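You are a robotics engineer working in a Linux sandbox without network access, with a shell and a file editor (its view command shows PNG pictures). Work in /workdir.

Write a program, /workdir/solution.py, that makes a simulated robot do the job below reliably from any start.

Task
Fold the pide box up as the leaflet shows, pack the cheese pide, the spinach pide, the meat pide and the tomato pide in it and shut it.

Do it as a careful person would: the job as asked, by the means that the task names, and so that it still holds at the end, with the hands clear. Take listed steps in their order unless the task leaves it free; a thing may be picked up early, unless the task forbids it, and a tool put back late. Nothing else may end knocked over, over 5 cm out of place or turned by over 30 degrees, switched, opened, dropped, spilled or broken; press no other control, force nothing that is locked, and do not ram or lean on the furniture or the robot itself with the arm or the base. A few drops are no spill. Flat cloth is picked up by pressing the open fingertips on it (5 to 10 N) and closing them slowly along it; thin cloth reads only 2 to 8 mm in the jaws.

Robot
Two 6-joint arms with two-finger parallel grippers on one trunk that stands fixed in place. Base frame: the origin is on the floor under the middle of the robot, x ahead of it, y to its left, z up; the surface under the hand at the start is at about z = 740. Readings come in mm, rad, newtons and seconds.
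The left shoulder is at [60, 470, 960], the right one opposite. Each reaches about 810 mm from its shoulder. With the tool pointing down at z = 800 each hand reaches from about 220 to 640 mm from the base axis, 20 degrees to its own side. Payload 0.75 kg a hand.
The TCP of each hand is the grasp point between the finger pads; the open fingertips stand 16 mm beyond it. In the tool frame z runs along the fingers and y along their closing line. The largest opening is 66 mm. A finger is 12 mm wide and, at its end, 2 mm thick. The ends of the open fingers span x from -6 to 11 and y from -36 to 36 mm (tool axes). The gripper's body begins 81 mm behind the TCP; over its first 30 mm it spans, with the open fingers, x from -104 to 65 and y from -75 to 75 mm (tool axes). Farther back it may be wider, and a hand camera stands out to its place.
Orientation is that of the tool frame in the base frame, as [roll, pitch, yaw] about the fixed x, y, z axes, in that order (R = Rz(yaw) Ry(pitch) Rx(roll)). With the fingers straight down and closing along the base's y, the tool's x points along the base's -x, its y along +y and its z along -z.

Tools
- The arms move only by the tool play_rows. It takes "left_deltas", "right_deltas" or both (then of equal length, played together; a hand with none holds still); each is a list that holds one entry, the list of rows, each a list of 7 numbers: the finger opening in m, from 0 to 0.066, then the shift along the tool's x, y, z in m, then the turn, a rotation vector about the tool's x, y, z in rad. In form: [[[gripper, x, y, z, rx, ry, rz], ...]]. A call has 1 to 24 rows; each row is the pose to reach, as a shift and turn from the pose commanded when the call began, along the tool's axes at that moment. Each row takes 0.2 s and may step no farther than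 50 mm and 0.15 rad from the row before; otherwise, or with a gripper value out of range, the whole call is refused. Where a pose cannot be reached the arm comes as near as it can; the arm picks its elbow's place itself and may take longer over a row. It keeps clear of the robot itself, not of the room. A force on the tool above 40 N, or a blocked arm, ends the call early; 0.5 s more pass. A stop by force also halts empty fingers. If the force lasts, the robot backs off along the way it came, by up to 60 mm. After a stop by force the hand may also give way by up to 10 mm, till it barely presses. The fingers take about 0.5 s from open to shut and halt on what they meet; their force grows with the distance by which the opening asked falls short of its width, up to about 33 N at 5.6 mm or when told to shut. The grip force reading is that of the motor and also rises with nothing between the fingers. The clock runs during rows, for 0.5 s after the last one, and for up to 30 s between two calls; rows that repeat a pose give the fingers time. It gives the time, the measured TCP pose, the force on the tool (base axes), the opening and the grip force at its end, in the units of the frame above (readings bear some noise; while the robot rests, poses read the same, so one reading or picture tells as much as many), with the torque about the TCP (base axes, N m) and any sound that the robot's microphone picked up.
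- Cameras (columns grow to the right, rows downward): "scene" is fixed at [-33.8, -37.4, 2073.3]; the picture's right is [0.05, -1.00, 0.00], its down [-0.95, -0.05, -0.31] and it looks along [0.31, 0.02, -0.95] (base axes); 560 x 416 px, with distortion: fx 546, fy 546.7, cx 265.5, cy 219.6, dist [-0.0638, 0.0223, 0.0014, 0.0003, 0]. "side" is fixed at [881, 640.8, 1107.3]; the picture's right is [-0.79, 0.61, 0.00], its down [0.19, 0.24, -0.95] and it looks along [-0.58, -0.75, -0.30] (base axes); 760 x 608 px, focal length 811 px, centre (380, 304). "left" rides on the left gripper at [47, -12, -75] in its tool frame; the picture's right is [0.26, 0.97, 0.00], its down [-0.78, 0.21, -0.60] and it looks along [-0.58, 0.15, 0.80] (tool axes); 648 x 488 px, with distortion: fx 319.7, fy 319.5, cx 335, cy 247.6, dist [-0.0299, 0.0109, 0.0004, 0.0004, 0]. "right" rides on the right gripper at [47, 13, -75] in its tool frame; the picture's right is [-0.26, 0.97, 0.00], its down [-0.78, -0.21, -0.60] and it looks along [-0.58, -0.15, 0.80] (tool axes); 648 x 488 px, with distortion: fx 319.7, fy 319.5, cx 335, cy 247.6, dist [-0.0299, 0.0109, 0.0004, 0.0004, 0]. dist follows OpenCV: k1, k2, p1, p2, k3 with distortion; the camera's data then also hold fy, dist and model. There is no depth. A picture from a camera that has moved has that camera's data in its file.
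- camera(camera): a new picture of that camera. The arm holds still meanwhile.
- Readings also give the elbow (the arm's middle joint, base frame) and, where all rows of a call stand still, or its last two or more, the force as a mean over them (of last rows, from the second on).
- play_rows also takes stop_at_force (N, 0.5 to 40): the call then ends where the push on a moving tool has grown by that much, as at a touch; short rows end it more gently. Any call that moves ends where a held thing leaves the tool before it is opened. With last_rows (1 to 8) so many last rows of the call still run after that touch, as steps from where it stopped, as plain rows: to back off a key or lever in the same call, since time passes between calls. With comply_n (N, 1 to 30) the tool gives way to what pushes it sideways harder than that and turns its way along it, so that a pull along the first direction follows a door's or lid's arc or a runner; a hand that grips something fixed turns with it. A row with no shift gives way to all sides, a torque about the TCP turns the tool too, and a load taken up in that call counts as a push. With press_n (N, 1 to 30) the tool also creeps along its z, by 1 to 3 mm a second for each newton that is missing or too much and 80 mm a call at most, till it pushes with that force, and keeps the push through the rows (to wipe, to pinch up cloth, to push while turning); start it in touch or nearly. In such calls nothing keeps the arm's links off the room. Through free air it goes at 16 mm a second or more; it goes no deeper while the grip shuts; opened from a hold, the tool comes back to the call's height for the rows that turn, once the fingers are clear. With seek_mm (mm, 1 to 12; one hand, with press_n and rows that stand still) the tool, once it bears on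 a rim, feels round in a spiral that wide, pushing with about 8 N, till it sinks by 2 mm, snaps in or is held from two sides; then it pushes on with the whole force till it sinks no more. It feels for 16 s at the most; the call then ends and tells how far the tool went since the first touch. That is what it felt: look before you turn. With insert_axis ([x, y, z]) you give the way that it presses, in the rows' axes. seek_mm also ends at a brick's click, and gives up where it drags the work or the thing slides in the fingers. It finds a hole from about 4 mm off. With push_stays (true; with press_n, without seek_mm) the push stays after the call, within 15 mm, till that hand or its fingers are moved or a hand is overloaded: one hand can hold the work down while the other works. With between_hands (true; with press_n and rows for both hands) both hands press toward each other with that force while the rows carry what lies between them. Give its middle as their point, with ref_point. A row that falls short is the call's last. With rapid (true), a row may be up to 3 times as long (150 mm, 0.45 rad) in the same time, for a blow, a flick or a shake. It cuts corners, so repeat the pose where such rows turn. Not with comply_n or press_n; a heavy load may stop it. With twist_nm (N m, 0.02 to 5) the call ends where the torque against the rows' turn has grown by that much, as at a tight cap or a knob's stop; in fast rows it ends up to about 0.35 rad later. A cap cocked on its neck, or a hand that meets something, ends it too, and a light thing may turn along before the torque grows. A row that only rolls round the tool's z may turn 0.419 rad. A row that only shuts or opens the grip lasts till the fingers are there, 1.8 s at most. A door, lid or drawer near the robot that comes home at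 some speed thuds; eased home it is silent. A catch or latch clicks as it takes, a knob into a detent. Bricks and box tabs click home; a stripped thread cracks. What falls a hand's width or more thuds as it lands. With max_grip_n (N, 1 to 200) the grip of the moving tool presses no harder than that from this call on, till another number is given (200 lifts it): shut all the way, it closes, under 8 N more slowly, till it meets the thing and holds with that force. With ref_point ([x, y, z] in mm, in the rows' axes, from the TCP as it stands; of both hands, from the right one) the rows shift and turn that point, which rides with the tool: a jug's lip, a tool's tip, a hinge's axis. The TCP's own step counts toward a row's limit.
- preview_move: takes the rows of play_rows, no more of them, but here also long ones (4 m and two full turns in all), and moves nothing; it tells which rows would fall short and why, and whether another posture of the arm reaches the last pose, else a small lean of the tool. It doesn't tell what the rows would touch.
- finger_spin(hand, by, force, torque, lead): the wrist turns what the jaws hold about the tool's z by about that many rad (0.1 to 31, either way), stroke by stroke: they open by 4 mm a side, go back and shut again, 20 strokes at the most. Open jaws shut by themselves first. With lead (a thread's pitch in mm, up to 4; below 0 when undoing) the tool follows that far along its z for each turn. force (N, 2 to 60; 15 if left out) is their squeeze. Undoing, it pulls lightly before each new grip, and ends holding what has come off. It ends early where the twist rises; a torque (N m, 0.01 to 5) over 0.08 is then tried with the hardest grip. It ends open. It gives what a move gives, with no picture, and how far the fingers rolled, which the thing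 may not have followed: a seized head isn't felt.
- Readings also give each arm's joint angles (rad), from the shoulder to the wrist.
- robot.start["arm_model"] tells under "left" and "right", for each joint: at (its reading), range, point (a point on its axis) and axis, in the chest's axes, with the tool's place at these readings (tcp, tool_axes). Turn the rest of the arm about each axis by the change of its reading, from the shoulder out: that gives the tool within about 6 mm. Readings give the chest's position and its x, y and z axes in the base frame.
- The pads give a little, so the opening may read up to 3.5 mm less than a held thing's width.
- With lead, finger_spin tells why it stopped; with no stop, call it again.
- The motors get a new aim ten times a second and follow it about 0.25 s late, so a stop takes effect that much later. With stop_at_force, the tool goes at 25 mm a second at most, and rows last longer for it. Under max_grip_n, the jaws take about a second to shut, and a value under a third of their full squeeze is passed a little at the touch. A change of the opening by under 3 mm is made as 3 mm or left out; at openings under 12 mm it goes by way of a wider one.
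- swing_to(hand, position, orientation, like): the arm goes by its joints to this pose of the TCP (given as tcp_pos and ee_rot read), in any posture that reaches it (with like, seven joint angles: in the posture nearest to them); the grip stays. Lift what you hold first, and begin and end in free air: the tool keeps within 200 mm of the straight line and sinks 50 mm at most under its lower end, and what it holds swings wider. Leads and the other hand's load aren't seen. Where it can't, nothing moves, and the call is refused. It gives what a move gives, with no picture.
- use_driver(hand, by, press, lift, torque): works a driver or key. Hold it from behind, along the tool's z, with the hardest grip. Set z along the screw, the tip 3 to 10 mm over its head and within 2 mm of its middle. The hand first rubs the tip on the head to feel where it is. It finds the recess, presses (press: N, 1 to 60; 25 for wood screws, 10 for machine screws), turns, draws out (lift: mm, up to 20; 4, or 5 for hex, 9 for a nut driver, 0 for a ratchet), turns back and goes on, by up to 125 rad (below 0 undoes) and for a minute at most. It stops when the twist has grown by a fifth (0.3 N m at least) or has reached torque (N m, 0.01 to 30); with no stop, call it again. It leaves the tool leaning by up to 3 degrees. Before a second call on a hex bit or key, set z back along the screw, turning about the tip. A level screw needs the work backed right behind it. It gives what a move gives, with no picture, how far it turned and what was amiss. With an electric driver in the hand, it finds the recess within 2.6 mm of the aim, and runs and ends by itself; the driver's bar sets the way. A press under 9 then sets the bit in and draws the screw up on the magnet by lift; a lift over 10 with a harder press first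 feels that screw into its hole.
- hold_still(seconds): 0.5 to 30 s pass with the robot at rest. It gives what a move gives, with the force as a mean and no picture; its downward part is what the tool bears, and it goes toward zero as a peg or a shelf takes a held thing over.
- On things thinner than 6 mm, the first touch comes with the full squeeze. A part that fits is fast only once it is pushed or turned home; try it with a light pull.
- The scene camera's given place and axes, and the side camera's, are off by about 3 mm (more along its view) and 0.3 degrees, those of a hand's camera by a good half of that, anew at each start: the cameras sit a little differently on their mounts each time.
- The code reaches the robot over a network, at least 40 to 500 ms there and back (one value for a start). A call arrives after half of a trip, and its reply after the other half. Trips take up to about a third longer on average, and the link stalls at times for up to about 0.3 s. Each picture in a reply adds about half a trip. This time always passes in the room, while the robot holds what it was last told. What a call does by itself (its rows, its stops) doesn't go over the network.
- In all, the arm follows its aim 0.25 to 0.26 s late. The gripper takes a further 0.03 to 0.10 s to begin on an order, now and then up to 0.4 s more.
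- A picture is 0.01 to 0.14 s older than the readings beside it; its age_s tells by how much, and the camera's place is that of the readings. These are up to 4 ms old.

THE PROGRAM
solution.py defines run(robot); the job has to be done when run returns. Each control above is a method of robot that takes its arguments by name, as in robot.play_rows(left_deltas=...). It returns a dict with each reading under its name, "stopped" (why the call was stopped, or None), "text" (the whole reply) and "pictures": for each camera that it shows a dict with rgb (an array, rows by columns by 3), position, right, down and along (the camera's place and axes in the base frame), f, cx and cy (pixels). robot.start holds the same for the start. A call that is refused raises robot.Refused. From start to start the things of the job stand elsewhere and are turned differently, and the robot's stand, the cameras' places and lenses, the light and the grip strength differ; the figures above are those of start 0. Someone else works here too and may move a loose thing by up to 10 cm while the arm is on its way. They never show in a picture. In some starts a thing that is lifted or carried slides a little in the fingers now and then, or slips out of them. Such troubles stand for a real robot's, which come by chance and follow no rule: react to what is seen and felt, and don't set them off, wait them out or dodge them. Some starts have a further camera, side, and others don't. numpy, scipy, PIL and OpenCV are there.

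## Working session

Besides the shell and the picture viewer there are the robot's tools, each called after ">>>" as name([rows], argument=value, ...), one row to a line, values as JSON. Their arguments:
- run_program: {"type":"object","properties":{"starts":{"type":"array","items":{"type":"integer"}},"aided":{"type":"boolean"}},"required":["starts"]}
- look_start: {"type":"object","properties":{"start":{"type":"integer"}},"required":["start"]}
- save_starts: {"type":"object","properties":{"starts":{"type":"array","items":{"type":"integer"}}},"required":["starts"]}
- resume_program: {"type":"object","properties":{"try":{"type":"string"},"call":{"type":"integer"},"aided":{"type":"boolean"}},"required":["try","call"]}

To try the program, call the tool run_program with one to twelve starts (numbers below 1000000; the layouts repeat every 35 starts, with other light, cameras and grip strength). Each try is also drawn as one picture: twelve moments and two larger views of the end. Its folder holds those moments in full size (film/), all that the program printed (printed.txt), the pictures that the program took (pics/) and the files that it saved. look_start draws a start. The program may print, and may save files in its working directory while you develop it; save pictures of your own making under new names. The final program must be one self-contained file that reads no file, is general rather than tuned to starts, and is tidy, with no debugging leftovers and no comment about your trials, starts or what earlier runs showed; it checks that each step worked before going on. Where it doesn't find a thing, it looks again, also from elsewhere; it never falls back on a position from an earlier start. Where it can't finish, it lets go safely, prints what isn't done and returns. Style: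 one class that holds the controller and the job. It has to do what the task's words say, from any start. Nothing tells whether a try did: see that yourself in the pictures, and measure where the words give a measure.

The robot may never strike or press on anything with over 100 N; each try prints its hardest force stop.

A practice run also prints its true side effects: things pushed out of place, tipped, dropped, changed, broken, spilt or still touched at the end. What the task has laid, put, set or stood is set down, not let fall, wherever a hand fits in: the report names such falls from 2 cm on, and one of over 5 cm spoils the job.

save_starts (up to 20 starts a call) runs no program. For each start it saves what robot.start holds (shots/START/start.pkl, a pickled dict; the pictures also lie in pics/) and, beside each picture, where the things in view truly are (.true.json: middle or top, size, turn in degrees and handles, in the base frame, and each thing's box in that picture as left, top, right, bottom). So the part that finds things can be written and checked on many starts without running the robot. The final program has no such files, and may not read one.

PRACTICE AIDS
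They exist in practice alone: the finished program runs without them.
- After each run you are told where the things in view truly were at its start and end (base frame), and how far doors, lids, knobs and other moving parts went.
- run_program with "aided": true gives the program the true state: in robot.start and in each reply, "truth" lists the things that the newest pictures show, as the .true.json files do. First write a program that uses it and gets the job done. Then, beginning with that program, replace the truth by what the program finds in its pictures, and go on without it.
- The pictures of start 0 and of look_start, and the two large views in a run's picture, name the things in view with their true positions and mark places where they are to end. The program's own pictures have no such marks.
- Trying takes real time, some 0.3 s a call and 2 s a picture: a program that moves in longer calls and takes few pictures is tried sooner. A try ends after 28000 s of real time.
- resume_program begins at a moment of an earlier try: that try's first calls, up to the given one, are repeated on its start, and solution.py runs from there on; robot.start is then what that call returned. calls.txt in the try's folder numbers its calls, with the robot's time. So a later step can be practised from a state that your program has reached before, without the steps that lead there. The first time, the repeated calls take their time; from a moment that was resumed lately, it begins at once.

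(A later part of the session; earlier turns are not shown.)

```bash
cd /workdir/dev2 && cat geo.py
```

```text
import re
from collections import namedtuple
from contextlib import suppress

import cv2
import numpy as np
from scipy.ndimage import map_coordinates
from scipy.spatial.transform import Rotation

HANDS = ('left', 'right')
NEAR, FAR = -1, 1
TABLE = 740.0
CARD = 2.9
UP = np.array([0.0, 0.0, 1.0])
DOWN = np.diag([-1.0, 1.0, -1.0])
NO_LOAD = np.zeros(6)


def vec(*values):
    return np.array(values, float)


def unit(v):
    return v / np.linalg.norm(v, axis=-1, keepdims=True)


def turn(vector):
    return cv2.Rodrigues(np.asarray(vector, float))[0]


def rotvec(matrix):
    return Rotation.from_matrix(matrix).as_rotvec()


def about(axis, degrees):
    return turn(np.eye(3)['xyz'.index(axis)] * np.radians(degrees))


def cos_sin(degrees):
    return np.cos(np.radians(degrees)), np.sin(np.radians(degrees))


def steps(first, last, size):
    return np.linspace(first, last, int(np.ceil(abs(last - first) / size)) + 1)[1:]


def tilted(tilt, lean=0, roll=0):
    """Tool axes with the wrist tilted toward -Y and leaned toward +X, after a roll from closing along Y."""
    return about('x', tilt) @ about('y', lean) @ about('z', roll) @ DOWN


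def aligned(closing, back):
    """Tool axes that close along one direction, with the wrist as nearly as may be in another."""
    y = unit(np.array(closing, float))
    z = -unit(back - (back @ y) * y)
    return np.c_[np.cross(y, z), y, z]


# The arms

SHOULDER = {'left': vec(60, 470, 960), 'right': vec(60, -470, 960)}
JOINT_SIGN = {'left': vec(-1, 1, 1, -1, 1, -1), 'right': vec(1, 1, 1, 1, 1, 1)}
UPPER_ARM, FOREARM, WRIST = vec(59.55, 0, 300), 300.0, 199.7
STIFFNESS = vec(170, 280, 330, 60, 150, 15)
FRICTION = vec(0.15, 0.7, 1.2, 0.18, 0.35, 0.02)
STRAIGHTEST, JOINT_LIMITS = 0.62, vec(3.02, 1.21, 3.05, 3.02, 2.18, 3.02)
LOST_COMMAND = np.diag(vec(5, 5, 5, 15, 15, 15) / 1000) ** 2
TIP = vec(4.5, 0, 15.5)
FINGER_EDGE = np.array([(-14.12, 3.27, -25), (-0.65, -0.23, 14.83), (9.51, -0.08, 14.83), (15.45, 12.98, -15)])
STAND = np.array([(-300, -620, 766), (181, 620, 841)])


def gripper_balls(opening):
    """Balls that cover the gripper, in its own axes."""
    balls = [(vec(-80, 0, -118), 36), (vec(55, 0, -85), 16), (vec(30, 0, -92), 12)]
    for k in (-1, 1):
        balls += [(vec(3.5 - depth / 9, k * (opening / 2 + 1 + depth / 5), 13 - depth), 6 + depth * 0.37)
                  for depth in range(0, 70, 10)]
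        balls += [(vec(-8, k * y, -88), 28) for y in (10, max(30, opening / 2 + 20))]
    return balls


def gripper_corners(opening):
    """The points of the gripper that stick out farthest, in its own axes."""
    half = opening / 2
    fingers = [(x + (root - x) * t, half + 2 + 20 * t, 16 - 62 * t) for t in np.linspace(0, 1, 8) for x, root in ((-1, -27), (10, 21))]
    body = [(x, y, z) for xs, y, zs in (((-104, -55), 22, (-98, -135)), ((45, 65), 24, (-76, -95)),
                                        ((-30, 14), max(52, 42 + half), (-70, -105)), ((5,), half + 40, (-45,)))
            for x in xs for z in zs]
    return np.vstack([np.array(fingers + body) * (1, k, 1) for k in (-1, 1)])


def off_stand(position, tool, opening):
    """The nearest pose in which the gripper clears the robot's stand, mostly by leaning about its fingertips."""
    corners, tip = gripper_corners(opening) - TIP, position + tool @ TIP
    for _ in range(5):
        beyond = (tip + corners @ tool.T - STAND[1])[:, ::2]
        inside = np.minimum(beyond.max(1), 0)
        room = np.linalg.norm(np.maximum(beyond, 0), axis=1) + inside - 2
        worst = room.argmin()
        if room[worst] > -0.1:
            break
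        way = np.insert(unit(np.maximum(beyond[worst] - inside[worst] + 1e-6, 0)), 1, 0)
        lever = np.cross(tool @ corners[worst], way)
        shift = -room[worst] / (1 + lever @ lever / 1000)
        tip, tool = tip + shift * way, turn(lever * shift / 1000) @ tool
    return tip - tool @ TIP, tool


def links(hand, q):
    """Tool position and axes, and each joint's axis and place."""
    waist = turn([0, 0, q[0]])
    upper = waist @ turn([0, q[1], 0])
    fore = upper @ turn([0, q[2], 0])
    rolled = fore @ turn([0, 0, q[3]])
    tool = rolled @ turn([0, q[4], 0]) @ turn([0, 0, q[5]])
    shoulder = SHOULDER[hand]
    elbow = shoulder + upper @ UPPER_ARM
    wrist = elbow + fore[:, 2] * FOREARM
    axes = np.array([UP, waist[:, 1], waist[:, 1], fore[:, 2], rolled[:, 1], tool[:, 2]])
    return wrist + tool[:, 2] * WRIST, tool, axes, np.array([shoulder, shoulder, elbow, wrist, wrist, wrist])


def forward(hand, q):
    return links(hand, q)[:2]


def inverse(hand, position, tool, straightest=0.0):
    """Joint angles for a tool pose, or for the nearest one that does not straighten the elbow too far."""
    wrist = position - tool[:, 2] * WRIST - SHOULDER[hand]
    upper, crook = np.linalg.norm(UPPER_ARM), np.arctan2(UPPER_ARM[0], UPPER_ARM[2])
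    bend = np.arccos(np.clip((wrist @ wrist - upper ** 2 - FOREARM ** 2) / (2 * upper * FOREARM), -1, 1))
    bend, waist = max(bend, straightest - crook), np.arctan2(wrist[1], wrist[0])
    lift = (np.arctan2(np.hypot(*wrist[:2]), wrist[2]) - crook
            - np.arctan2(FOREARM * np.sin(bend), upper + FOREARM * np.cos(bend)))
    rest = (turn([0, 0, waist]) @ turn([0, lift + bend + crook, 0])).T @ tool
    return vec(waist, lift, bend + crook, np.arctan2(rest[1, 2], rest[0, 2]),
               np.arccos(np.clip(rest[2, 2], -1, 1)), (np.arctan2(rest[2, 1], -rest[2, 0]) + 2.9) % (2 * np.pi) - 2.9)


def jacobian(hand, q):
    position, _, axes, places = links(hand, q)
    return np.vstack([np.cross(axes, position - places).T / 1000, axes.T])


def nudged(hand, q, position, tool):
    """The joint angles near q that give a pose near q's."""
    now, axes = forward(hand, q)
    miss = np.r_[(position - now) / 200, rotvec(tool @ axes.T)]
    slope = jacobian(hand, q) * vec(5, 5, 5, 1, 1, 1)[:, None]
    return q + np.linalg.solve(slope.T @ slope + 0.01 * np.eye(6), slope.T @ miss)


def slack(hand, q):
    """How far each joint sags, and how far it trails its command through friction."""
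    _, tool, axes, (shoulder, _, elbow, wrist, *_) = links(hand, q)
    weights = ((0.2 * shoulder + 0.8 * elbow, 7.85), ((elbow + wrist) / 2, 8.83), (wrist + tool[:, 2] * 80, 8.83))
    torque = sum(np.cross(place - shoulder, -weight * UP) @ axes[1] for place, weight in weights) / 1000
    return vec(0, 2.17 * torque - 9, 0.5, 0, 1, 0) / 1000, vec(2.8, 6.9 + 1.71 * abs(torque), 7.8, 2.5, 4.7, 2.5) / 1000


# The blank. Its frame: origin under the middle of the base, X away from the robot, Y toward the lid.

def named(side, part):
    return ('near ' if side == NEAR else 'far ') + part


def cut_blank():
    """Each panel's parent, a point on its crease, the crease's axis, and its outline when flat."""
    def whole(*half):
        return list(half) + [(-x, y) for x, y in reversed(half)]

    panels = {
        'base': (None, (0, 0), (0, 0), whole((111.5, -86.5), (111.5, 86.7))),
        'front wall': ('base', (0, -86.5), (-1, 0), whole((113.6, -134.4), (113.6, -86.5))),
        'wall top': ('front wall', (0, -134.4), (-1, 0), whole((110, -141.2), (110, -134.4))),
        'inner wall': ('wall top', (0, -141.2), (-1, 0), whole((106, -187), (109.3, -141.2))),
        'back wall': ('base', (0, 86.7), (1, 0), whole((110.3, 86.7), (110.3, 134.7))),
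        'lid': ('back wall', (0, 134.7), (1, 0), whole((107, 134.7), (108.5, 297.7))),
        'flap': ('lid', (0, 297.7), (1, 0), whole((103.7, 297.7), (92.3, 337.5))),
    }
    for side in (NEAR, FAR):
        wall = named(side, 'side')
        for part, parent, point, axis, outline in (
                ('side', 'base', (111.5, 0), (0, -side), [(111.5, -83.1), (159.6, -83.1), (159.6, 83.1), (111.5, 83.1)]),
                ('front ear', wall, (0, -83.1), (-1, 0),
                 [(115, -142.6), (146.3, -142.6), (157.7, -121.7), (157.7, -83.1), (115, -83.1)]),
                ('back ear', wall, (0, 83.3), (1, 0),
                 [(113.3, 83.3), (157.3, 83.3), (157.3, 116.7), (147, 137.3), (113.3, 137.3)]),
                ('wing', 'lid', (107, 0), (0, -side),
                 [(107, 140.7), (115, 142.7), (123.3, 148.3), (132.3, 158.3), (139.7, 170), (146, 184.3),
                  (146.3, 276.3), (107, 290.7)])):
            panels[named(side, part)] = (parent, (side * point[0], point[1]), axis,
                                         [(side * x, y) for x, y in outline[::side]])
    return {name: (parent, vec(*point, CARD / 2), vec(*axis, 0), np.array(outline, float))
            for name, (parent, point, axis, outline) in panels.items()}


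PANELS = cut_blank()
CREASES = list(PANELS)[1:]


def placed(panel, folds):
    """Shift and turn that take a panel from the flat blank to where these fold angles put it."""
    parent, point, axis, _ = PANELS[panel]
    if parent is None:
        return np.zeros(3), np.eye(3)
    shift, axes = placed(parent, folds)
    fold = turn(np.radians(folds.get(panel, 0)) * axis)
    return shift + axes @ (point - fold @ point), axes @ fold


def spot(panel, folds, x, y, above=0.0):
    """Where a point of a panel's middle plane is, or a point above its inner face."""
    shift, axes = placed(panel, folds)
    return shift + axes @ vec(x, y, CARD / 2 + above)


def extent(panel):
    """For a panel whose crease runs along X: the crease's Y, the way the panel points, and its free edge's Y."""
    crease, outline = PANELS[panel][1][1], PANELS['inner wall' if panel == 'wall top' else panel][3]
    way = int(np.sign(crease))
    return crease, way, way * np.max(way * outline[:, 1])


def hemmed(wall, hem):
    """Fold angles of the front wall and of the two creases over which its inner wall rolls."""
    top = np.interp(hem, (0, 110, 145, 180), (0, 9, 20, 63))
    return {'front wall': wall, 'wall top': top, 'inner wall': hem - top}


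def bent(panel, angle):
    """Fold angles when a panel is lifted by its edge to this angle with the table."""
    if panel == 'flap':
        return {'back wall': max(0, angle - 18), panel: min(angle, 18)}
    wall = max(0, 0.85 * (angle - 15))
    return hemmed(wall, angle - wall) if panel == 'inner wall' else {panel: angle}


def sprung(peak):
    """The angle to which a crease springs back after it has been folded so far."""
    return 0.57 * (peak - 11)


def along_outline(outline, spacing, margin):
    """Points along the sides of a chain of corners, and the direction of the side at each."""
    points, directions = [], []
    for a, b in zip(outline, outline[1:]):
        length = np.linalg.norm(b - a)
        for distance in np.arange(margin, length - margin, spacing):
            points.append(a + (b - a) * distance / length)
            directions.append((b - a) / length)
    return np.array(points), np.array(directions)


def rim_samples():
    """Points round every panel: panel number, place on the flat blank and outward direction."""
    found = []
    for number, (name, (_, _, _, outline)) in enumerate(PANELS.items()):
        points, directions = along_outline(np.vstack([outline, outline[:1]]), 4, 2.5)
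        for (x, y), (dx, dy) in zip(points, directions):
            on_tab = name == 'inner wall' and dx > 0.9 and 40 < abs(x) < 83
            if not on_tab:
                found.append((number, x, y, CARD / 2, dy, -dx, 0))
    found = np.array(found)
    return found[:, 0].astype(int), found[:, 1:4], found[:, 4:]


RIM_PANEL, RIM_POINT, RIM_OUTWARD = rim_samples()


# The cameras. A view is a camera's axes (right, down, along) and its place.

TINTS = np.arange(-0.3, 0.42, 0.01)
CARD_OVER_TABLE = 0.29


def project(picture, view, points):
    local = (points - view[1]) @ view[0]
    x, y = (local[..., i] / np.maximum(local[..., 2], 1) for i in (0, 1))
    k1, k2, p1, p2, _ = picture.get('dist', np.zeros(5))
    r2 = np.minimum(x * x + y * y, 4)
    scale = 1 + k1 * r2 + k2 * r2 * r2
    x, y = x * scale + 2 * p1 * x * y + p2 * (r2 + 2 * x * x), y * scale + p1 * (r2 + 2 * y * y) + 2 * p2 * x * y
    return np.stack([picture['f'] * x + picture['cx'], picture.get('fy', picture['f']) * y + picture['cy']], -1)


def rays(picture, view, pixels):
    lens = np.array([[picture['f'], 0, picture['cx']], [0, picture.get('fy', picture['f']), picture['cy']], [0, 0, 1]])
    flat = cv2.undistortPoints(np.reshape(pixels, (-1, 1, 2)).astype(float), lens,
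                               vec(*picture.get('dist', np.zeros(5)))).reshape(-1, 2)
    return np.c_[flat, np.ones(len(flat))] @ view[0].T


def at_height(picture, view, pixels, z):
    direction = rays(picture, view, pixels)
    return view[1] + direction * ((z - view[1][2]) / np.minimum(direction[:, 2], -1e-3))[:, None]


def told_view(picture):
    left, _, right = np.linalg.svd(np.array([picture['right'], picture['down'], picture['along']], float).T)
    return left @ right, vec(*picture['position'])


def sample(image, pixels, outside=0.0):
    return map_coordinates(image, [pixels[..., 1], pixels[..., 0]], order=1, cval=outside)


def peak_of(response, offsets):
    """For each row of responses, the offset of its strongest peak, and that peak's height."""
    top, best = response.max(1), response.argmax(1)
    near = np.abs(np.arange(response.shape[1]) - best[:, None]) < 5
    weight = np.clip(response - 0.6 * top[:, None], 0, None) * near
    return weight @ offsets / (weight.sum(1) + 1e-9), top


# What is estimated: errors of the joint readings (lasting, and of the present posture), of the cameras' mounts,
# the blank's place and turn, and its fold angles.

OFFSET = {'left': slice(0, 6), 'right': slice(6, 12)}
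DRIFT = {'left': slice(12, 18), 'right': slice(18, 24)}
MOUNT = {'left': slice(24, 30), 'right': slice(30, 36), 'scene': slice(36, 42)}
BOX = slice(42, 45)
FOLD = {name: 45 + i for i, name in enumerate(CREASES)}
STATES = 45 + len(CREASES)
DRIFT_SIZE = vec(1, 2, 2, 2, 3, 2) / 1000


# The pides in the order of packing, each with the hues between which its filling's colour sets in and fades out.
# A hue is the direction, in degrees, of (log red/green, log green/blue). Under glare it does not tell meat from tomato.

FILLINGS = {'cheese': (60, 68, 82, 88), 'spinach': (74, 86, 125, 140), 'meat': (-40, -20, 42, 49), 'tomato': (-40, -20, 42, 49)}
SATURATION, LIKENESS = (0.22, 0.32), 0.31
CRUST_HUE = 55
TABLE_COLOUR = vec(-0.1, 0.06)
FILLING_SIZE, PIDE_SIZE = vec(104, 23, 11), vec(124, 42, 22)
BOARD = 752.0

# A hand, its axes and fingertips' place in a pide's frame, and how far it is tilted along the pide and turned out of square.
Grip = namedtuple('Grip', 'hand tool tip tilt skew')


# The job. Places of the blank are x, y and turn in degrees.

ATTEMPTS = 4
BARE_TABLE = (225, 465)
WITHIN_REACH = ((500, 0), (280, 500))
WORK_MIDDLE = vec(330, -30, 8)
WORK_PLACE = {FAR: vec(308, -90, 3), NEAR: vec(345, -80, 4.5)}
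REAR_WORK_PLACE = vec(332, -15, 0)
PARKED = {'left': (vec(270, 440, 1020), DOWN, 66), 'right': (vec(270, -400, 980), DOWN, 66)}
SIGN = {'left': -1, 'right': 1}
GRIPPED = 35
SURVEY = ((290, 0, 190, 15, 15, -20), (330, 30, 130, 30, 0, -60), (270, 0, 110, 5, 25, 15), (350, -10, 100, 35, -10, -30))
NIPS = ((0.6, 0), (0.1, 0), (0.6, -2.5), (1.2, 2.5))
SLOTS = {'cheese': (30, 76), 'spinach': (-10, -76), 'meat': (-5, 33), 'tomato': (-21, -21)}
SHUT, SPRUNG_OPEN = {'back wall': 89, 'lid': 90}, {'back wall': 50, 'lid': 43}


def apart(place, other):
    return np.abs((place - other) * (1, 1, 3)).max()
```

```bash
cd /workdir/dev2 && sed -n 305,490p job.py
```

```text
        self.lift(hand, 35, 66)
        self.loosen(4, 2)

    def scoop(self, hand, panel, x, lean, depth, pinch=True):
        """Slips a finger under a raised edge, ever deeper as it lifts it, and closes the jaws on the panel."""
        _, way, edge = extent(panel)
        tool, height = tilted(-35 * way, lean), spot(panel, self.folds(), x, edge, -CARD / 2)[2]

        def rim(angle):
            return spot(panel, bent(panel, angle), x, edge, -CARD / 2)

        def under(angle, opening, back=0):
            room = (rim(angle)[2] - 2.5 - 5 * abs(cos_sin(lean)[1])) / -tool[2, 2]
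            return self.waypoint(rim(angle) + min(depth, room) * tool[:, 2] + vec(0, way * back, 0), tool, opening, way)

        def jaws(angle):
            cos, sin = cos_sin(angle + 35)
            return (depth * cos + 3) / sin + 7 if pinch else 50
        rest = min(range(60), key=lambda angle: abs(rim(angle)[2] - height))
        position, *others = under(rest, 45, 12)
        self.move(hand, [(position + 25 * UP, *others)], free=True)
        self.move(hand, [(position, *others)], 10, free=True)
        self.status(hand, way, 'before edge')  #dev
        self.move(hand, [under(rest, 42)] + [under(angle, jaws(angle)) for angle in steps(rest, 55, 7)], 8)
        if pinch:
            self.move(hand, [(*under(55, CARD)[:2], 0, NO_LOAD)], rest=1)
            self.check_pinch(hand, panel)

    # The folds

    def fold_side(self, side):
        """Raises a side wall by its front ear, creases it past upright, and turns the ear in."""
        hand, wall, ear = 'right', named(side, 'side'), named(side, 'front ear')
        inward, upright = (20, 84) if side == NEAR else (8, 90)
        self.creasing, folded = (wall, ear), {wall: 87, ear: 84}
        if self.stands(folded):
            return
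        self.require(self.folds()[wall] < 20, 'the wall is stuck half way')

        def held(raised, turned, swung=upright, opening=0, pull=0, back=0):
            folds = {wall: raised, ear: turned}
            axes, (cos, sin) = placed(ear, folds)[1], cos_sin(swung)
            tool = aligned(axes[:, 2], axes @ vec(side * sin, -cos, 0))
            grip = spot(ear, folds, side * (136 - 6 * cos_sin(inward)[1]), extent(ear)[2] + 8)
            push = pull * placed(wall, {wall: raised + 0.7 * turned})[1][:, 2]
            return self.waypoint(grip + (6 - back) * tool[:, 2], tool, opening, push=push)

        def creasing(first, last, size):
            return [held(angle, min(0, 2 * (137 - angle))) for angle in steps(first, last, size)]
        self.bring(WORK_PLACE[side], 0)
        self.hold('left', -52 * side, 28, tilted(-32))
        self.mark('holding for ' + wall)  #dev
        self.prise(hand, ear, 131 * side, -side * inward, 46)
        self.scoop(hand, ear, 136 * side, -side * inward, 14)
        self.move(hand, [held(angle, 55, np.interp(angle, (0, 85), (-inward, upright)), pull=5) for angle in steps(0, 85, 5)],
                  max_grip_n=16)
        self.check_pinch(hand, ear)
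        self.move(hand, [held(93 - angle / 7, angle) for angle in steps(55, 0, 7)] + creasing(93, 148, 5), max_grip_n=200)
        self.wait(10)
        self.move(hand, creasing(148, 90, 6) + [held(max(86, 90 - angle / 8), angle) for angle in steps(0, 158, 8)], spin=8.3)
        self.check_pinch(hand, ear)
        self.move(hand, [held(np.interp(angle, (88, 120), (91, 86)), angle) for angle in steps(158, 88, 8)]
                  + [held(91, 88, opening=16, back=back) for back in (0, 0, 60)], spin=8.3)
        self.loosen(3, 1.5)
        self.lift('left', 70, 66)
        self.confirm('right', folded)
        self.look('left', span=15)

    def close_front(self):
        self.creasing = ('front wall', 'inner wall')
        self.bring(WORK_PLACE[NEAR], 20)
        self.hold('left', -10, 70, tilted(-45), 22)
        self.mark('holding for front')  #dev
        if self.folds()['front wall'] < 20:
            self.crease_front()
        self.roll_front()
        self.seat_tabs()

    def crease_front(self):
        """Creases the front wall and its inner wall."""
        hand, panel, x, depth = 'right', 'inner wall', 28, 14

        def held(wall, hem, strain=0, opening=0, back=0):
            tool = tilted(90 - wall - hem)
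            return self.waypoint(spot(panel, hemmed(wall, hem), x, extent(panel)[2] + depth) - back * tool[:, 2], tool, opening,
                                 push=strain * (9 * tool[:, 1] + 5 * tool[:, 2]))
        self.prise(hand, panel, x, 0, 52)
        self.scoop(hand, panel, x, 0, depth)
        self.move(hand, [held(34 - 8 * t, 21 + 89 * t, min(1, 3 * t) * 0.7) for t in steps(0, 1, 0.09)])
        self.status(hand, 0, 'hemmed'); self.peek(hand)  #dev
        self.move(hand, [held(wall, 136 - wall) for wall in steps(26, 82, 7)], rest=3)
        self.check_pinch(hand, panel)
        self.move(hand, [held(wall, 54) for wall in steps(82, 38, 7)] + [held(38, 54, 0, 14, back) for back in (0, 0, depth + 25)])
        self.peek(hand)  #dev
        for crease, angle in hemmed(38, 56).items():
            self.expect(crease, angle)
        self.mark('creased front')  #dev

    def roll_front(self):
        """Stands the front wall up with one finger and rolls its inner wall over the ears with the other."""
        hand, panel, x = 'right', 'inner wall', 36

        def raising(wall, back=0, height=0):
            folds, tool = {'front wall': wall}, tilted(np.interp(wall, (40, 80), (50, 66)))
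            return self.waypoint(spot('front wall', folds, x, -122, -CARD / 2) - back * tool[:, 2] + height * UP, tool, 66, -1,
                                 placed('front wall', folds)[1][:, 2] * np.interp(wall, (30, 80), (0, 6)))

        def rolling(hem):
            folds = hemmed(89, hem)
            tip = spot(panel, folds, x, extent(panel)[2] + 7, -CARD / 2)
            span = tip[1:] - (-88.5, np.interp(hem, (55, 95, 125, 180), (38, 29, 19, 15)))
            tilt = min(np.degrees(np.arctan2(span[1], span[0])), 0.7 * (178 - hem))
            push = placed(panel, folds)[1][:, 2] * np.interp(hem, (50, 100, 130, 170), (0, 6, 5, 0))
            return self.waypoint(tip, tilted(tilt), span[0] / cos_sin(tilt)[0] - np.interp(hem, (90, 150), (0, 2)), 1,
                                 push + vec(0, np.interp(hem, (50, 100, 130, 170), (5, 5, 7, 3)), 0))
        self.move(hand, [raising(14, 70, 35), raising(14, 70)], 25, free=True)
        self.move(hand, [raising(14)] + [raising(wall) for wall in steps(14, 88, 8)], 15)
        for first, last in ((40, 90), (90, 120), (120, 140), (140, 160), (160, 176)):
            self.move(hand, [rolling(hem) for hem in steps(first, last, 6)], 15, rest=1)
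        self.status(hand, 1, 'rolled'); self.peek(hand)  #dev
        position, tool, _, load = rolling(180)
        self.move(hand, [(position, tool, 0, load)], rest=2)
        self.wait_until(lambda: self.opening(hand) < 11, 24)
        self.status(hand, 1, 'squeezed'); self.peek(hand)  #dev
        self.require(6 < self.opening(hand) < 14, 'the inner wall has not come down against the front wall')

    def seat_tabs(self):
        """Presses on the top of the pinched front wall till its tabs click into their slots."""
        tool, self.clicked = tilted(-70, -2), False
        self.move('right', [(*self.pose('right'), 0, NO_LOAD)], rest=1, max_grip_n=10)
        self.lift('left', 45)
        self.move('left', [self.waypoint((-80, y, z), tool, 0) for y, z in ((-20, 75), (-97, 63))], free=True)
        self.move('left', [self.waypoint((-80, -97, 54), tool, 0, push=-32 * UP)], 4)
        self.move('right', [(*self.pose('right'), 0, np.r_[-22 * UP, 0, 0, 0])])
        self.wait_until(lambda: self.clicked, 60)
        self.status('right', 1, 'pulling'); self.status('left', 0, 'pressing'); self.peek('right')  #dev
        self.move('right', [(*self.pose('right'), opening, NO_LOAD) for opening in (0, 0, 24)], max_grip_n=200)
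        self.lift('right', 70, 66)
        self.wait(6)
        self.lift('left', 70, 66)
        self.require(self.clicked, 'the tabs have not clicked')
        for crease in ('front wall', 'wall top', 'inner wall', 'near side', 'far side', 'near front ear', 'far front ear'):
            self.expect(crease, 89.5, 1)
        self.loosen(4, 2)
        for camera in HANDS:
            self.look(camera, span=15)
        self.move('left', [self.waypoint((-60, 30, 150), tilted(-45), 66)], free=True)
        self.fly('left', self.waypoint((0, 200, 150), tilted(-20), 66))

    def fold_back_ear(self, side):
        """Takes a back ear from above and turns it into the tray."""
        hand, ear = 'left', named(side, 'back ear')
        self.creasing, first = (ear,), np.clip(self.folds()[ear], 0, 56)

        def held(angle, opening=0, height=0):
            folds = {**self.folds(), ear: angle}
            _, along, across = placed(ear, folds)[1].T
            tool = (about('y', -side * np.interp(angle, (10, 55), (20, 0)))
                    @ aligned(-across, UP - np.interp(angle, (112, 144), (0, 0.2)) * along))
            return self.waypoint(spot(ear, folds, 138 * side, 121) - height * tool[:, 2], tool, opening)
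        if self.stands({ear: 95}):
            return
        if self.holding != 'wall':
            self.drag(REAR_WORK_PLACE)
        self.fly(hand, held(first, 66, 90))
        self.look(hand, 20, 15)
        self.move(hand, [held(first, 40, 35), held(first, 40)], 20, free=True)
        self.move(hand, [held(angle, 13) for angle in steps(first - 8, 56, 8)] + [held(56)], spin=8.3, rest=1)
        self.check_pinch(hand, ear)
        self.move(hand, [held(angle) for angle in steps(56, 160, 8)], spin=8.3)
        self.wait(8)
        self.check_pinch(hand, ear)
        self.move(hand, [held(angle) for angle in steps(160, 88, 8)] + [held(88, 16, height) for height in (0, 0, 60)], spin=8.3)
        self.loosen(2, 1)
        self.lift(hand, 40, 66)
        self.confirm(hand, {ear: 89})

    def raise_lid(self):
        """Lifts the lid by its flap till the back wall stands against the ears, and lets it sink back."""
        hand, depth = 'left', 24
        self.creasing = ('back wall',)

        def behind(angle, back=0):
            tool = tilted(np.interp(angle, (37, 62), (-35, -10)))
            tip = spot('flap', {'back wall': angle, 'flap': 18}, 0, extent('flap')[2] - depth, -CARD / 2)
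            return self.waypoint(tip - back * tool[:, 2], tool, 50, 1)
```

```bash
cd /workdir/dev2 && sed -n 490,648p job.py
```

```text
            return self.waypoint(tip - back * tool[:, 2], tool, 50, 1)
        if self.folds()['back wall'] > 28:
            return
        self.fly(hand, self.waypoint((0, 300, 130), tilted(-15), 66))
        self.hold_base()
        self.prise(hand, 'flap', 0, 0, 50)
        self.mark('prised flap')  #dev
        self.scoop(hand, 'flap', 0, 0, depth, pinch=False)
        self.peek()  #dev
        self.move(hand, [behind(angle) for angle in steps(37, 98, 5)], 20)
        self.wait(10)
        self.status(hand, 1, 'lid up'); self.peek()  #dev
        self.move(hand, [behind(angle) for angle in steps(98, 36, 5)] + [behind(36, 60)], 20)
        self.expect('lid', 0, 1)
        self.expect('flap', 21, 4)
        self.lift(hand, 20, 66)
        self.confirm(hand, {'back wall': 42}, 32)
        self.look('scene')

    def lid_slope(self):
        return self.folds()['back wall'] + 0.75 * self.folds()['lid']

    def leave_lid(self, hand, angles):
        """Draws the hand away from a part of the lid and looks whether that has stayed folded."""
        self.expect('back wall', self.folds()['back wall'], 6)
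        self.expect('lid', 0, 1)
        self.expect('flap', 0, 5)
        self.loosen(1.5, 1)
        self.lift(hand, 30, 66)
        self.confirm(hand, angles, 22)
        self.look('scene', span=7)

    def fold_wing(self, side):
        wing = named(side, 'wing')
        self.creasing = (wing,)
        self.hold_base()
        if self.folds()[wing] < 55:
            self.turn_wing(side, wing)
            self.mark('turned ' + wing)  #dev
        self.press_wing(side, wing)

    def turn_wing(self, side, wing):
        """Takes a wing of the open lid by its front corner and turns it in."""
        hand, lid, slope = 'left', self.folds()['lid'], self.lid_slope()

        def folds(raised, turned=0):
            flex = lid + np.clip((raised - slope) / 5, 0, 6)
            return {'back wall': raised - 0.75 * flex, 'lid': flex, wing: turned}

        def held(raised, turned, swung, opening=0, back=0):
            axes, (cos, sin) = placed(wing, folds(raised, turned))[1], cos_sin(swung)
            tool = aligned(-side * axes[:, 2], axes @ vec(side * sin, cos, 0))
            return self.waypoint(spot(wing, folds(raised, turned), 135 * side, 266) + (6 - back) * tool[:, 2], tool, opening)

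        def under(raised, opening, back=0):
            tool = self.box_frame()[1].T @ held(64, 0, -10)[1]
            edge = spot(wing, folds(raised), 135 * side, 280, -CARD / 2)
            return self.waypoint(edge + (np.interp(raised - slope, (-4, 10), (11, 20)) - back) * tool[:, 2], tool, opening, side)
        self.fly(hand, under(slope - 4, 66, 66))
        self.look(hand)
        slope = self.lid_slope()
        self.move(hand, [under(slope - 4, 66)], 20, free=True)
        self.move(hand, [under(raised, np.interp(raised, (slope, 64), (50, 16))) for raised in steps(slope - 4, 64, 5)]
                  + [held(64, 0, -10)] * 2, 20, rest=2, max_grip_n=16)
        self.check_pinch(hand, wing)
        self.move(hand, [held(64 - turned / 15, turned, np.interp(turned, (0, 136), (-10, 50))) for turned in steps(0, 136, 8)],
                  spin=8.3)
        self.move(hand, [held(55, 144, 52)], rest=3, max_grip_n=200)
        self.check_pinch(hand, wing)
        self.move(hand, [held(np.interp(turned, (76, 144), (slope + 4, 55)), turned, 52) for turned in steps(144, 76, 8)]
                  + [held(slope + 4, 76, 52, 18, back) for back in (0, 0, 60)], 25, 8.3)
        self.leave_lid(hand, {wing: 73})

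    def press_wing(self, side, wing):
        """Squeezes a wing against the lid, since it springs back a long way and has to clear the side wall."""
        hand, rest = 'left', self.folds()[wing]

        def astride(turned, opening=None, back=0, reach=None, sunk=0):
            folds, reach = {**self.folds(), wing: turned}, reach or np.interp(turned, (80, 130), (29, 34))
            upper, lower = (spot(panel, folds, side * (107 + k * reach), 262, -CARD / 2) for panel, k in ((wing, 1), ('lid', -1)))
            _, along, across = placed('lid', folds)[1].T
            tool = aligned(lower - upper, along)
            return self.waypoint((upper + lower) / 2 - tool @ vec(7 * side, 0, back) - sunk * across, tool,
                                 np.linalg.norm(upper - lower) - 2 if opening is None else opening)
        self.fly(hand, astride(rest, 66, 95, 20, 9))
        self.look(hand)
        self.move(hand, [astride(rest, 66, back, 20, sunk) for back, sunk in ((95, 9), (60, 9), (0, 0))] + [astride(rest, 66)],
                  20, free=True)
        self.move(hand, [astride(turned) for turned in steps(rest - 8, 160, 8)] + [astride(170, 0)], rest=4)
        self.check_pinch(hand, wing)
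        self.move(hand, [astride(turned, 0.8 * (175 - turned)) for turned in steps(170, 90, 10)]
                  + [astride(90, 66, back, 20) for back in (0, 90)], 25)
        self.loosen(0, 2.5)
        self.leave_lid(hand, {wing: 95})

    def fold_flap(self):
        """Pinches the flap of the open lid and creases it."""
        hand, lid, slope = 'left', self.folds()['lid'], self.lid_slope()
        self.creasing = ('flap',)

        def held(raised, turned, opening=0, back=0):
            folds, tool = {'back wall': raised - 0.75 * lid, 'lid': lid, 'flap': turned}, tilted(raised + lid / 4 + turned - 90)
            return self.waypoint(spot('flap', folds, 0, extent('flap')[2] - 19) - back * tool[:, 2], tool, opening)
        self.hold_base()
        self.expect('flap', self.folds()['flap'], 12)
        self.fly(hand, held(slope, 18, 66, 75))
        self.look(hand, span=22)
        slope = self.lid_slope()
        self.move(hand, [held(slope, 18, 66)], 20, free=True)
        self.move(hand, [held(slope, 18)], rest=1)
        self.check_pinch(hand, 'flap')
        self.move(hand, [held(slope + t * (28 - slope), 18 + 92 * t) for t in steps(0, 1, 0.08)], rest=2)
        self.check_pinch(hand, 'flap')
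        self.move(hand, [held(28 + t * (slope - 28), 110 - 55 * t) for t in steps(0, 1, 0.15)]
                  + [held(slope, 55, 30, back) for back in (0, 0, 50)])
        self.leave_lid(hand, {'flap': 58})
        self.lift('right', 90, 66)
        self.holding = None
        self.look('right')

    def shut_lid(self):
        self.creasing = ('back wall', 'lid')
        self.clear_view()
        if not self.stands(SHUT):
            self.tuck_in()
        self.press_shut()
        self.park(*HANDS)
        self.loosen(4, 2)
        for crease in ('flap', 'near wing', 'far wing'):
            self.expect(crease, 90, 2)
        self.judge(self.picture('scene'), (SHUT, SPRUNG_OPEN, {'back wall': 70, 'lid': 65}), 7)
        self.require(self.stands(SHUT), 'it has sprung open')

    def tuck_in(self):
        """Pushes the lid over from behind and leads its flap down behind the front wall along the other hand's fingers."""
        lid, ajar = self.folds()['lid'], 161.5
        slope = self.folds()['back wall'] + lid

        def folds(angle, flap=0):
            wall = min(89, angle - lid - np.clip((angle - slope) / 5, 0, 9))
            return {'back wall': wall, 'lid': angle - wall, 'flap': flap}

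        def behind(angle, back=0):
            reach = np.interp(angle, (66, 88, 98, 112, 135), (147, 110, 70, 52, 48))
            tip = spot('lid', folds(angle), 0, extent('lid')[0] + reach, -CARD / 2)
            tool = tilted(np.interp(angle, (88, 112, 150), (-60, -48, -30)))
            moment = np.interp(angle, (slope, slope + 50, ajar, 168, 176), (0, 200, 200, 500, 1100))
            push = placed('lid', folds(angle))[1][:, 2] * moment / reach - vec(0, np.interp(angle, (90, 110), (0, 2)), 0)
            return self.waypoint(tip - back * tool[:, 2], tool, np.interp(angle, (150, 158, 162), (66, 59, 62)), -1, push)

        def guiding(y, z, tilt, push=0, x=0):
            return self.waypoint((x, y, z), tilted(tilt), 0, push=(0, push, 0))

        def tucking(flap):
            _, y, z = spot('flap', folds(ajar, flap), 0, extent('flap')[2], -CARD / 2)
            return guiding(y - 2, max(z - 14, 56), np.interp(flap, (55, 105), (12, 27)), np.interp(flap, (50, 70), (0, 4)))

        def entered():
            return self.fingertip('left', -1)[2] < 58.5
```

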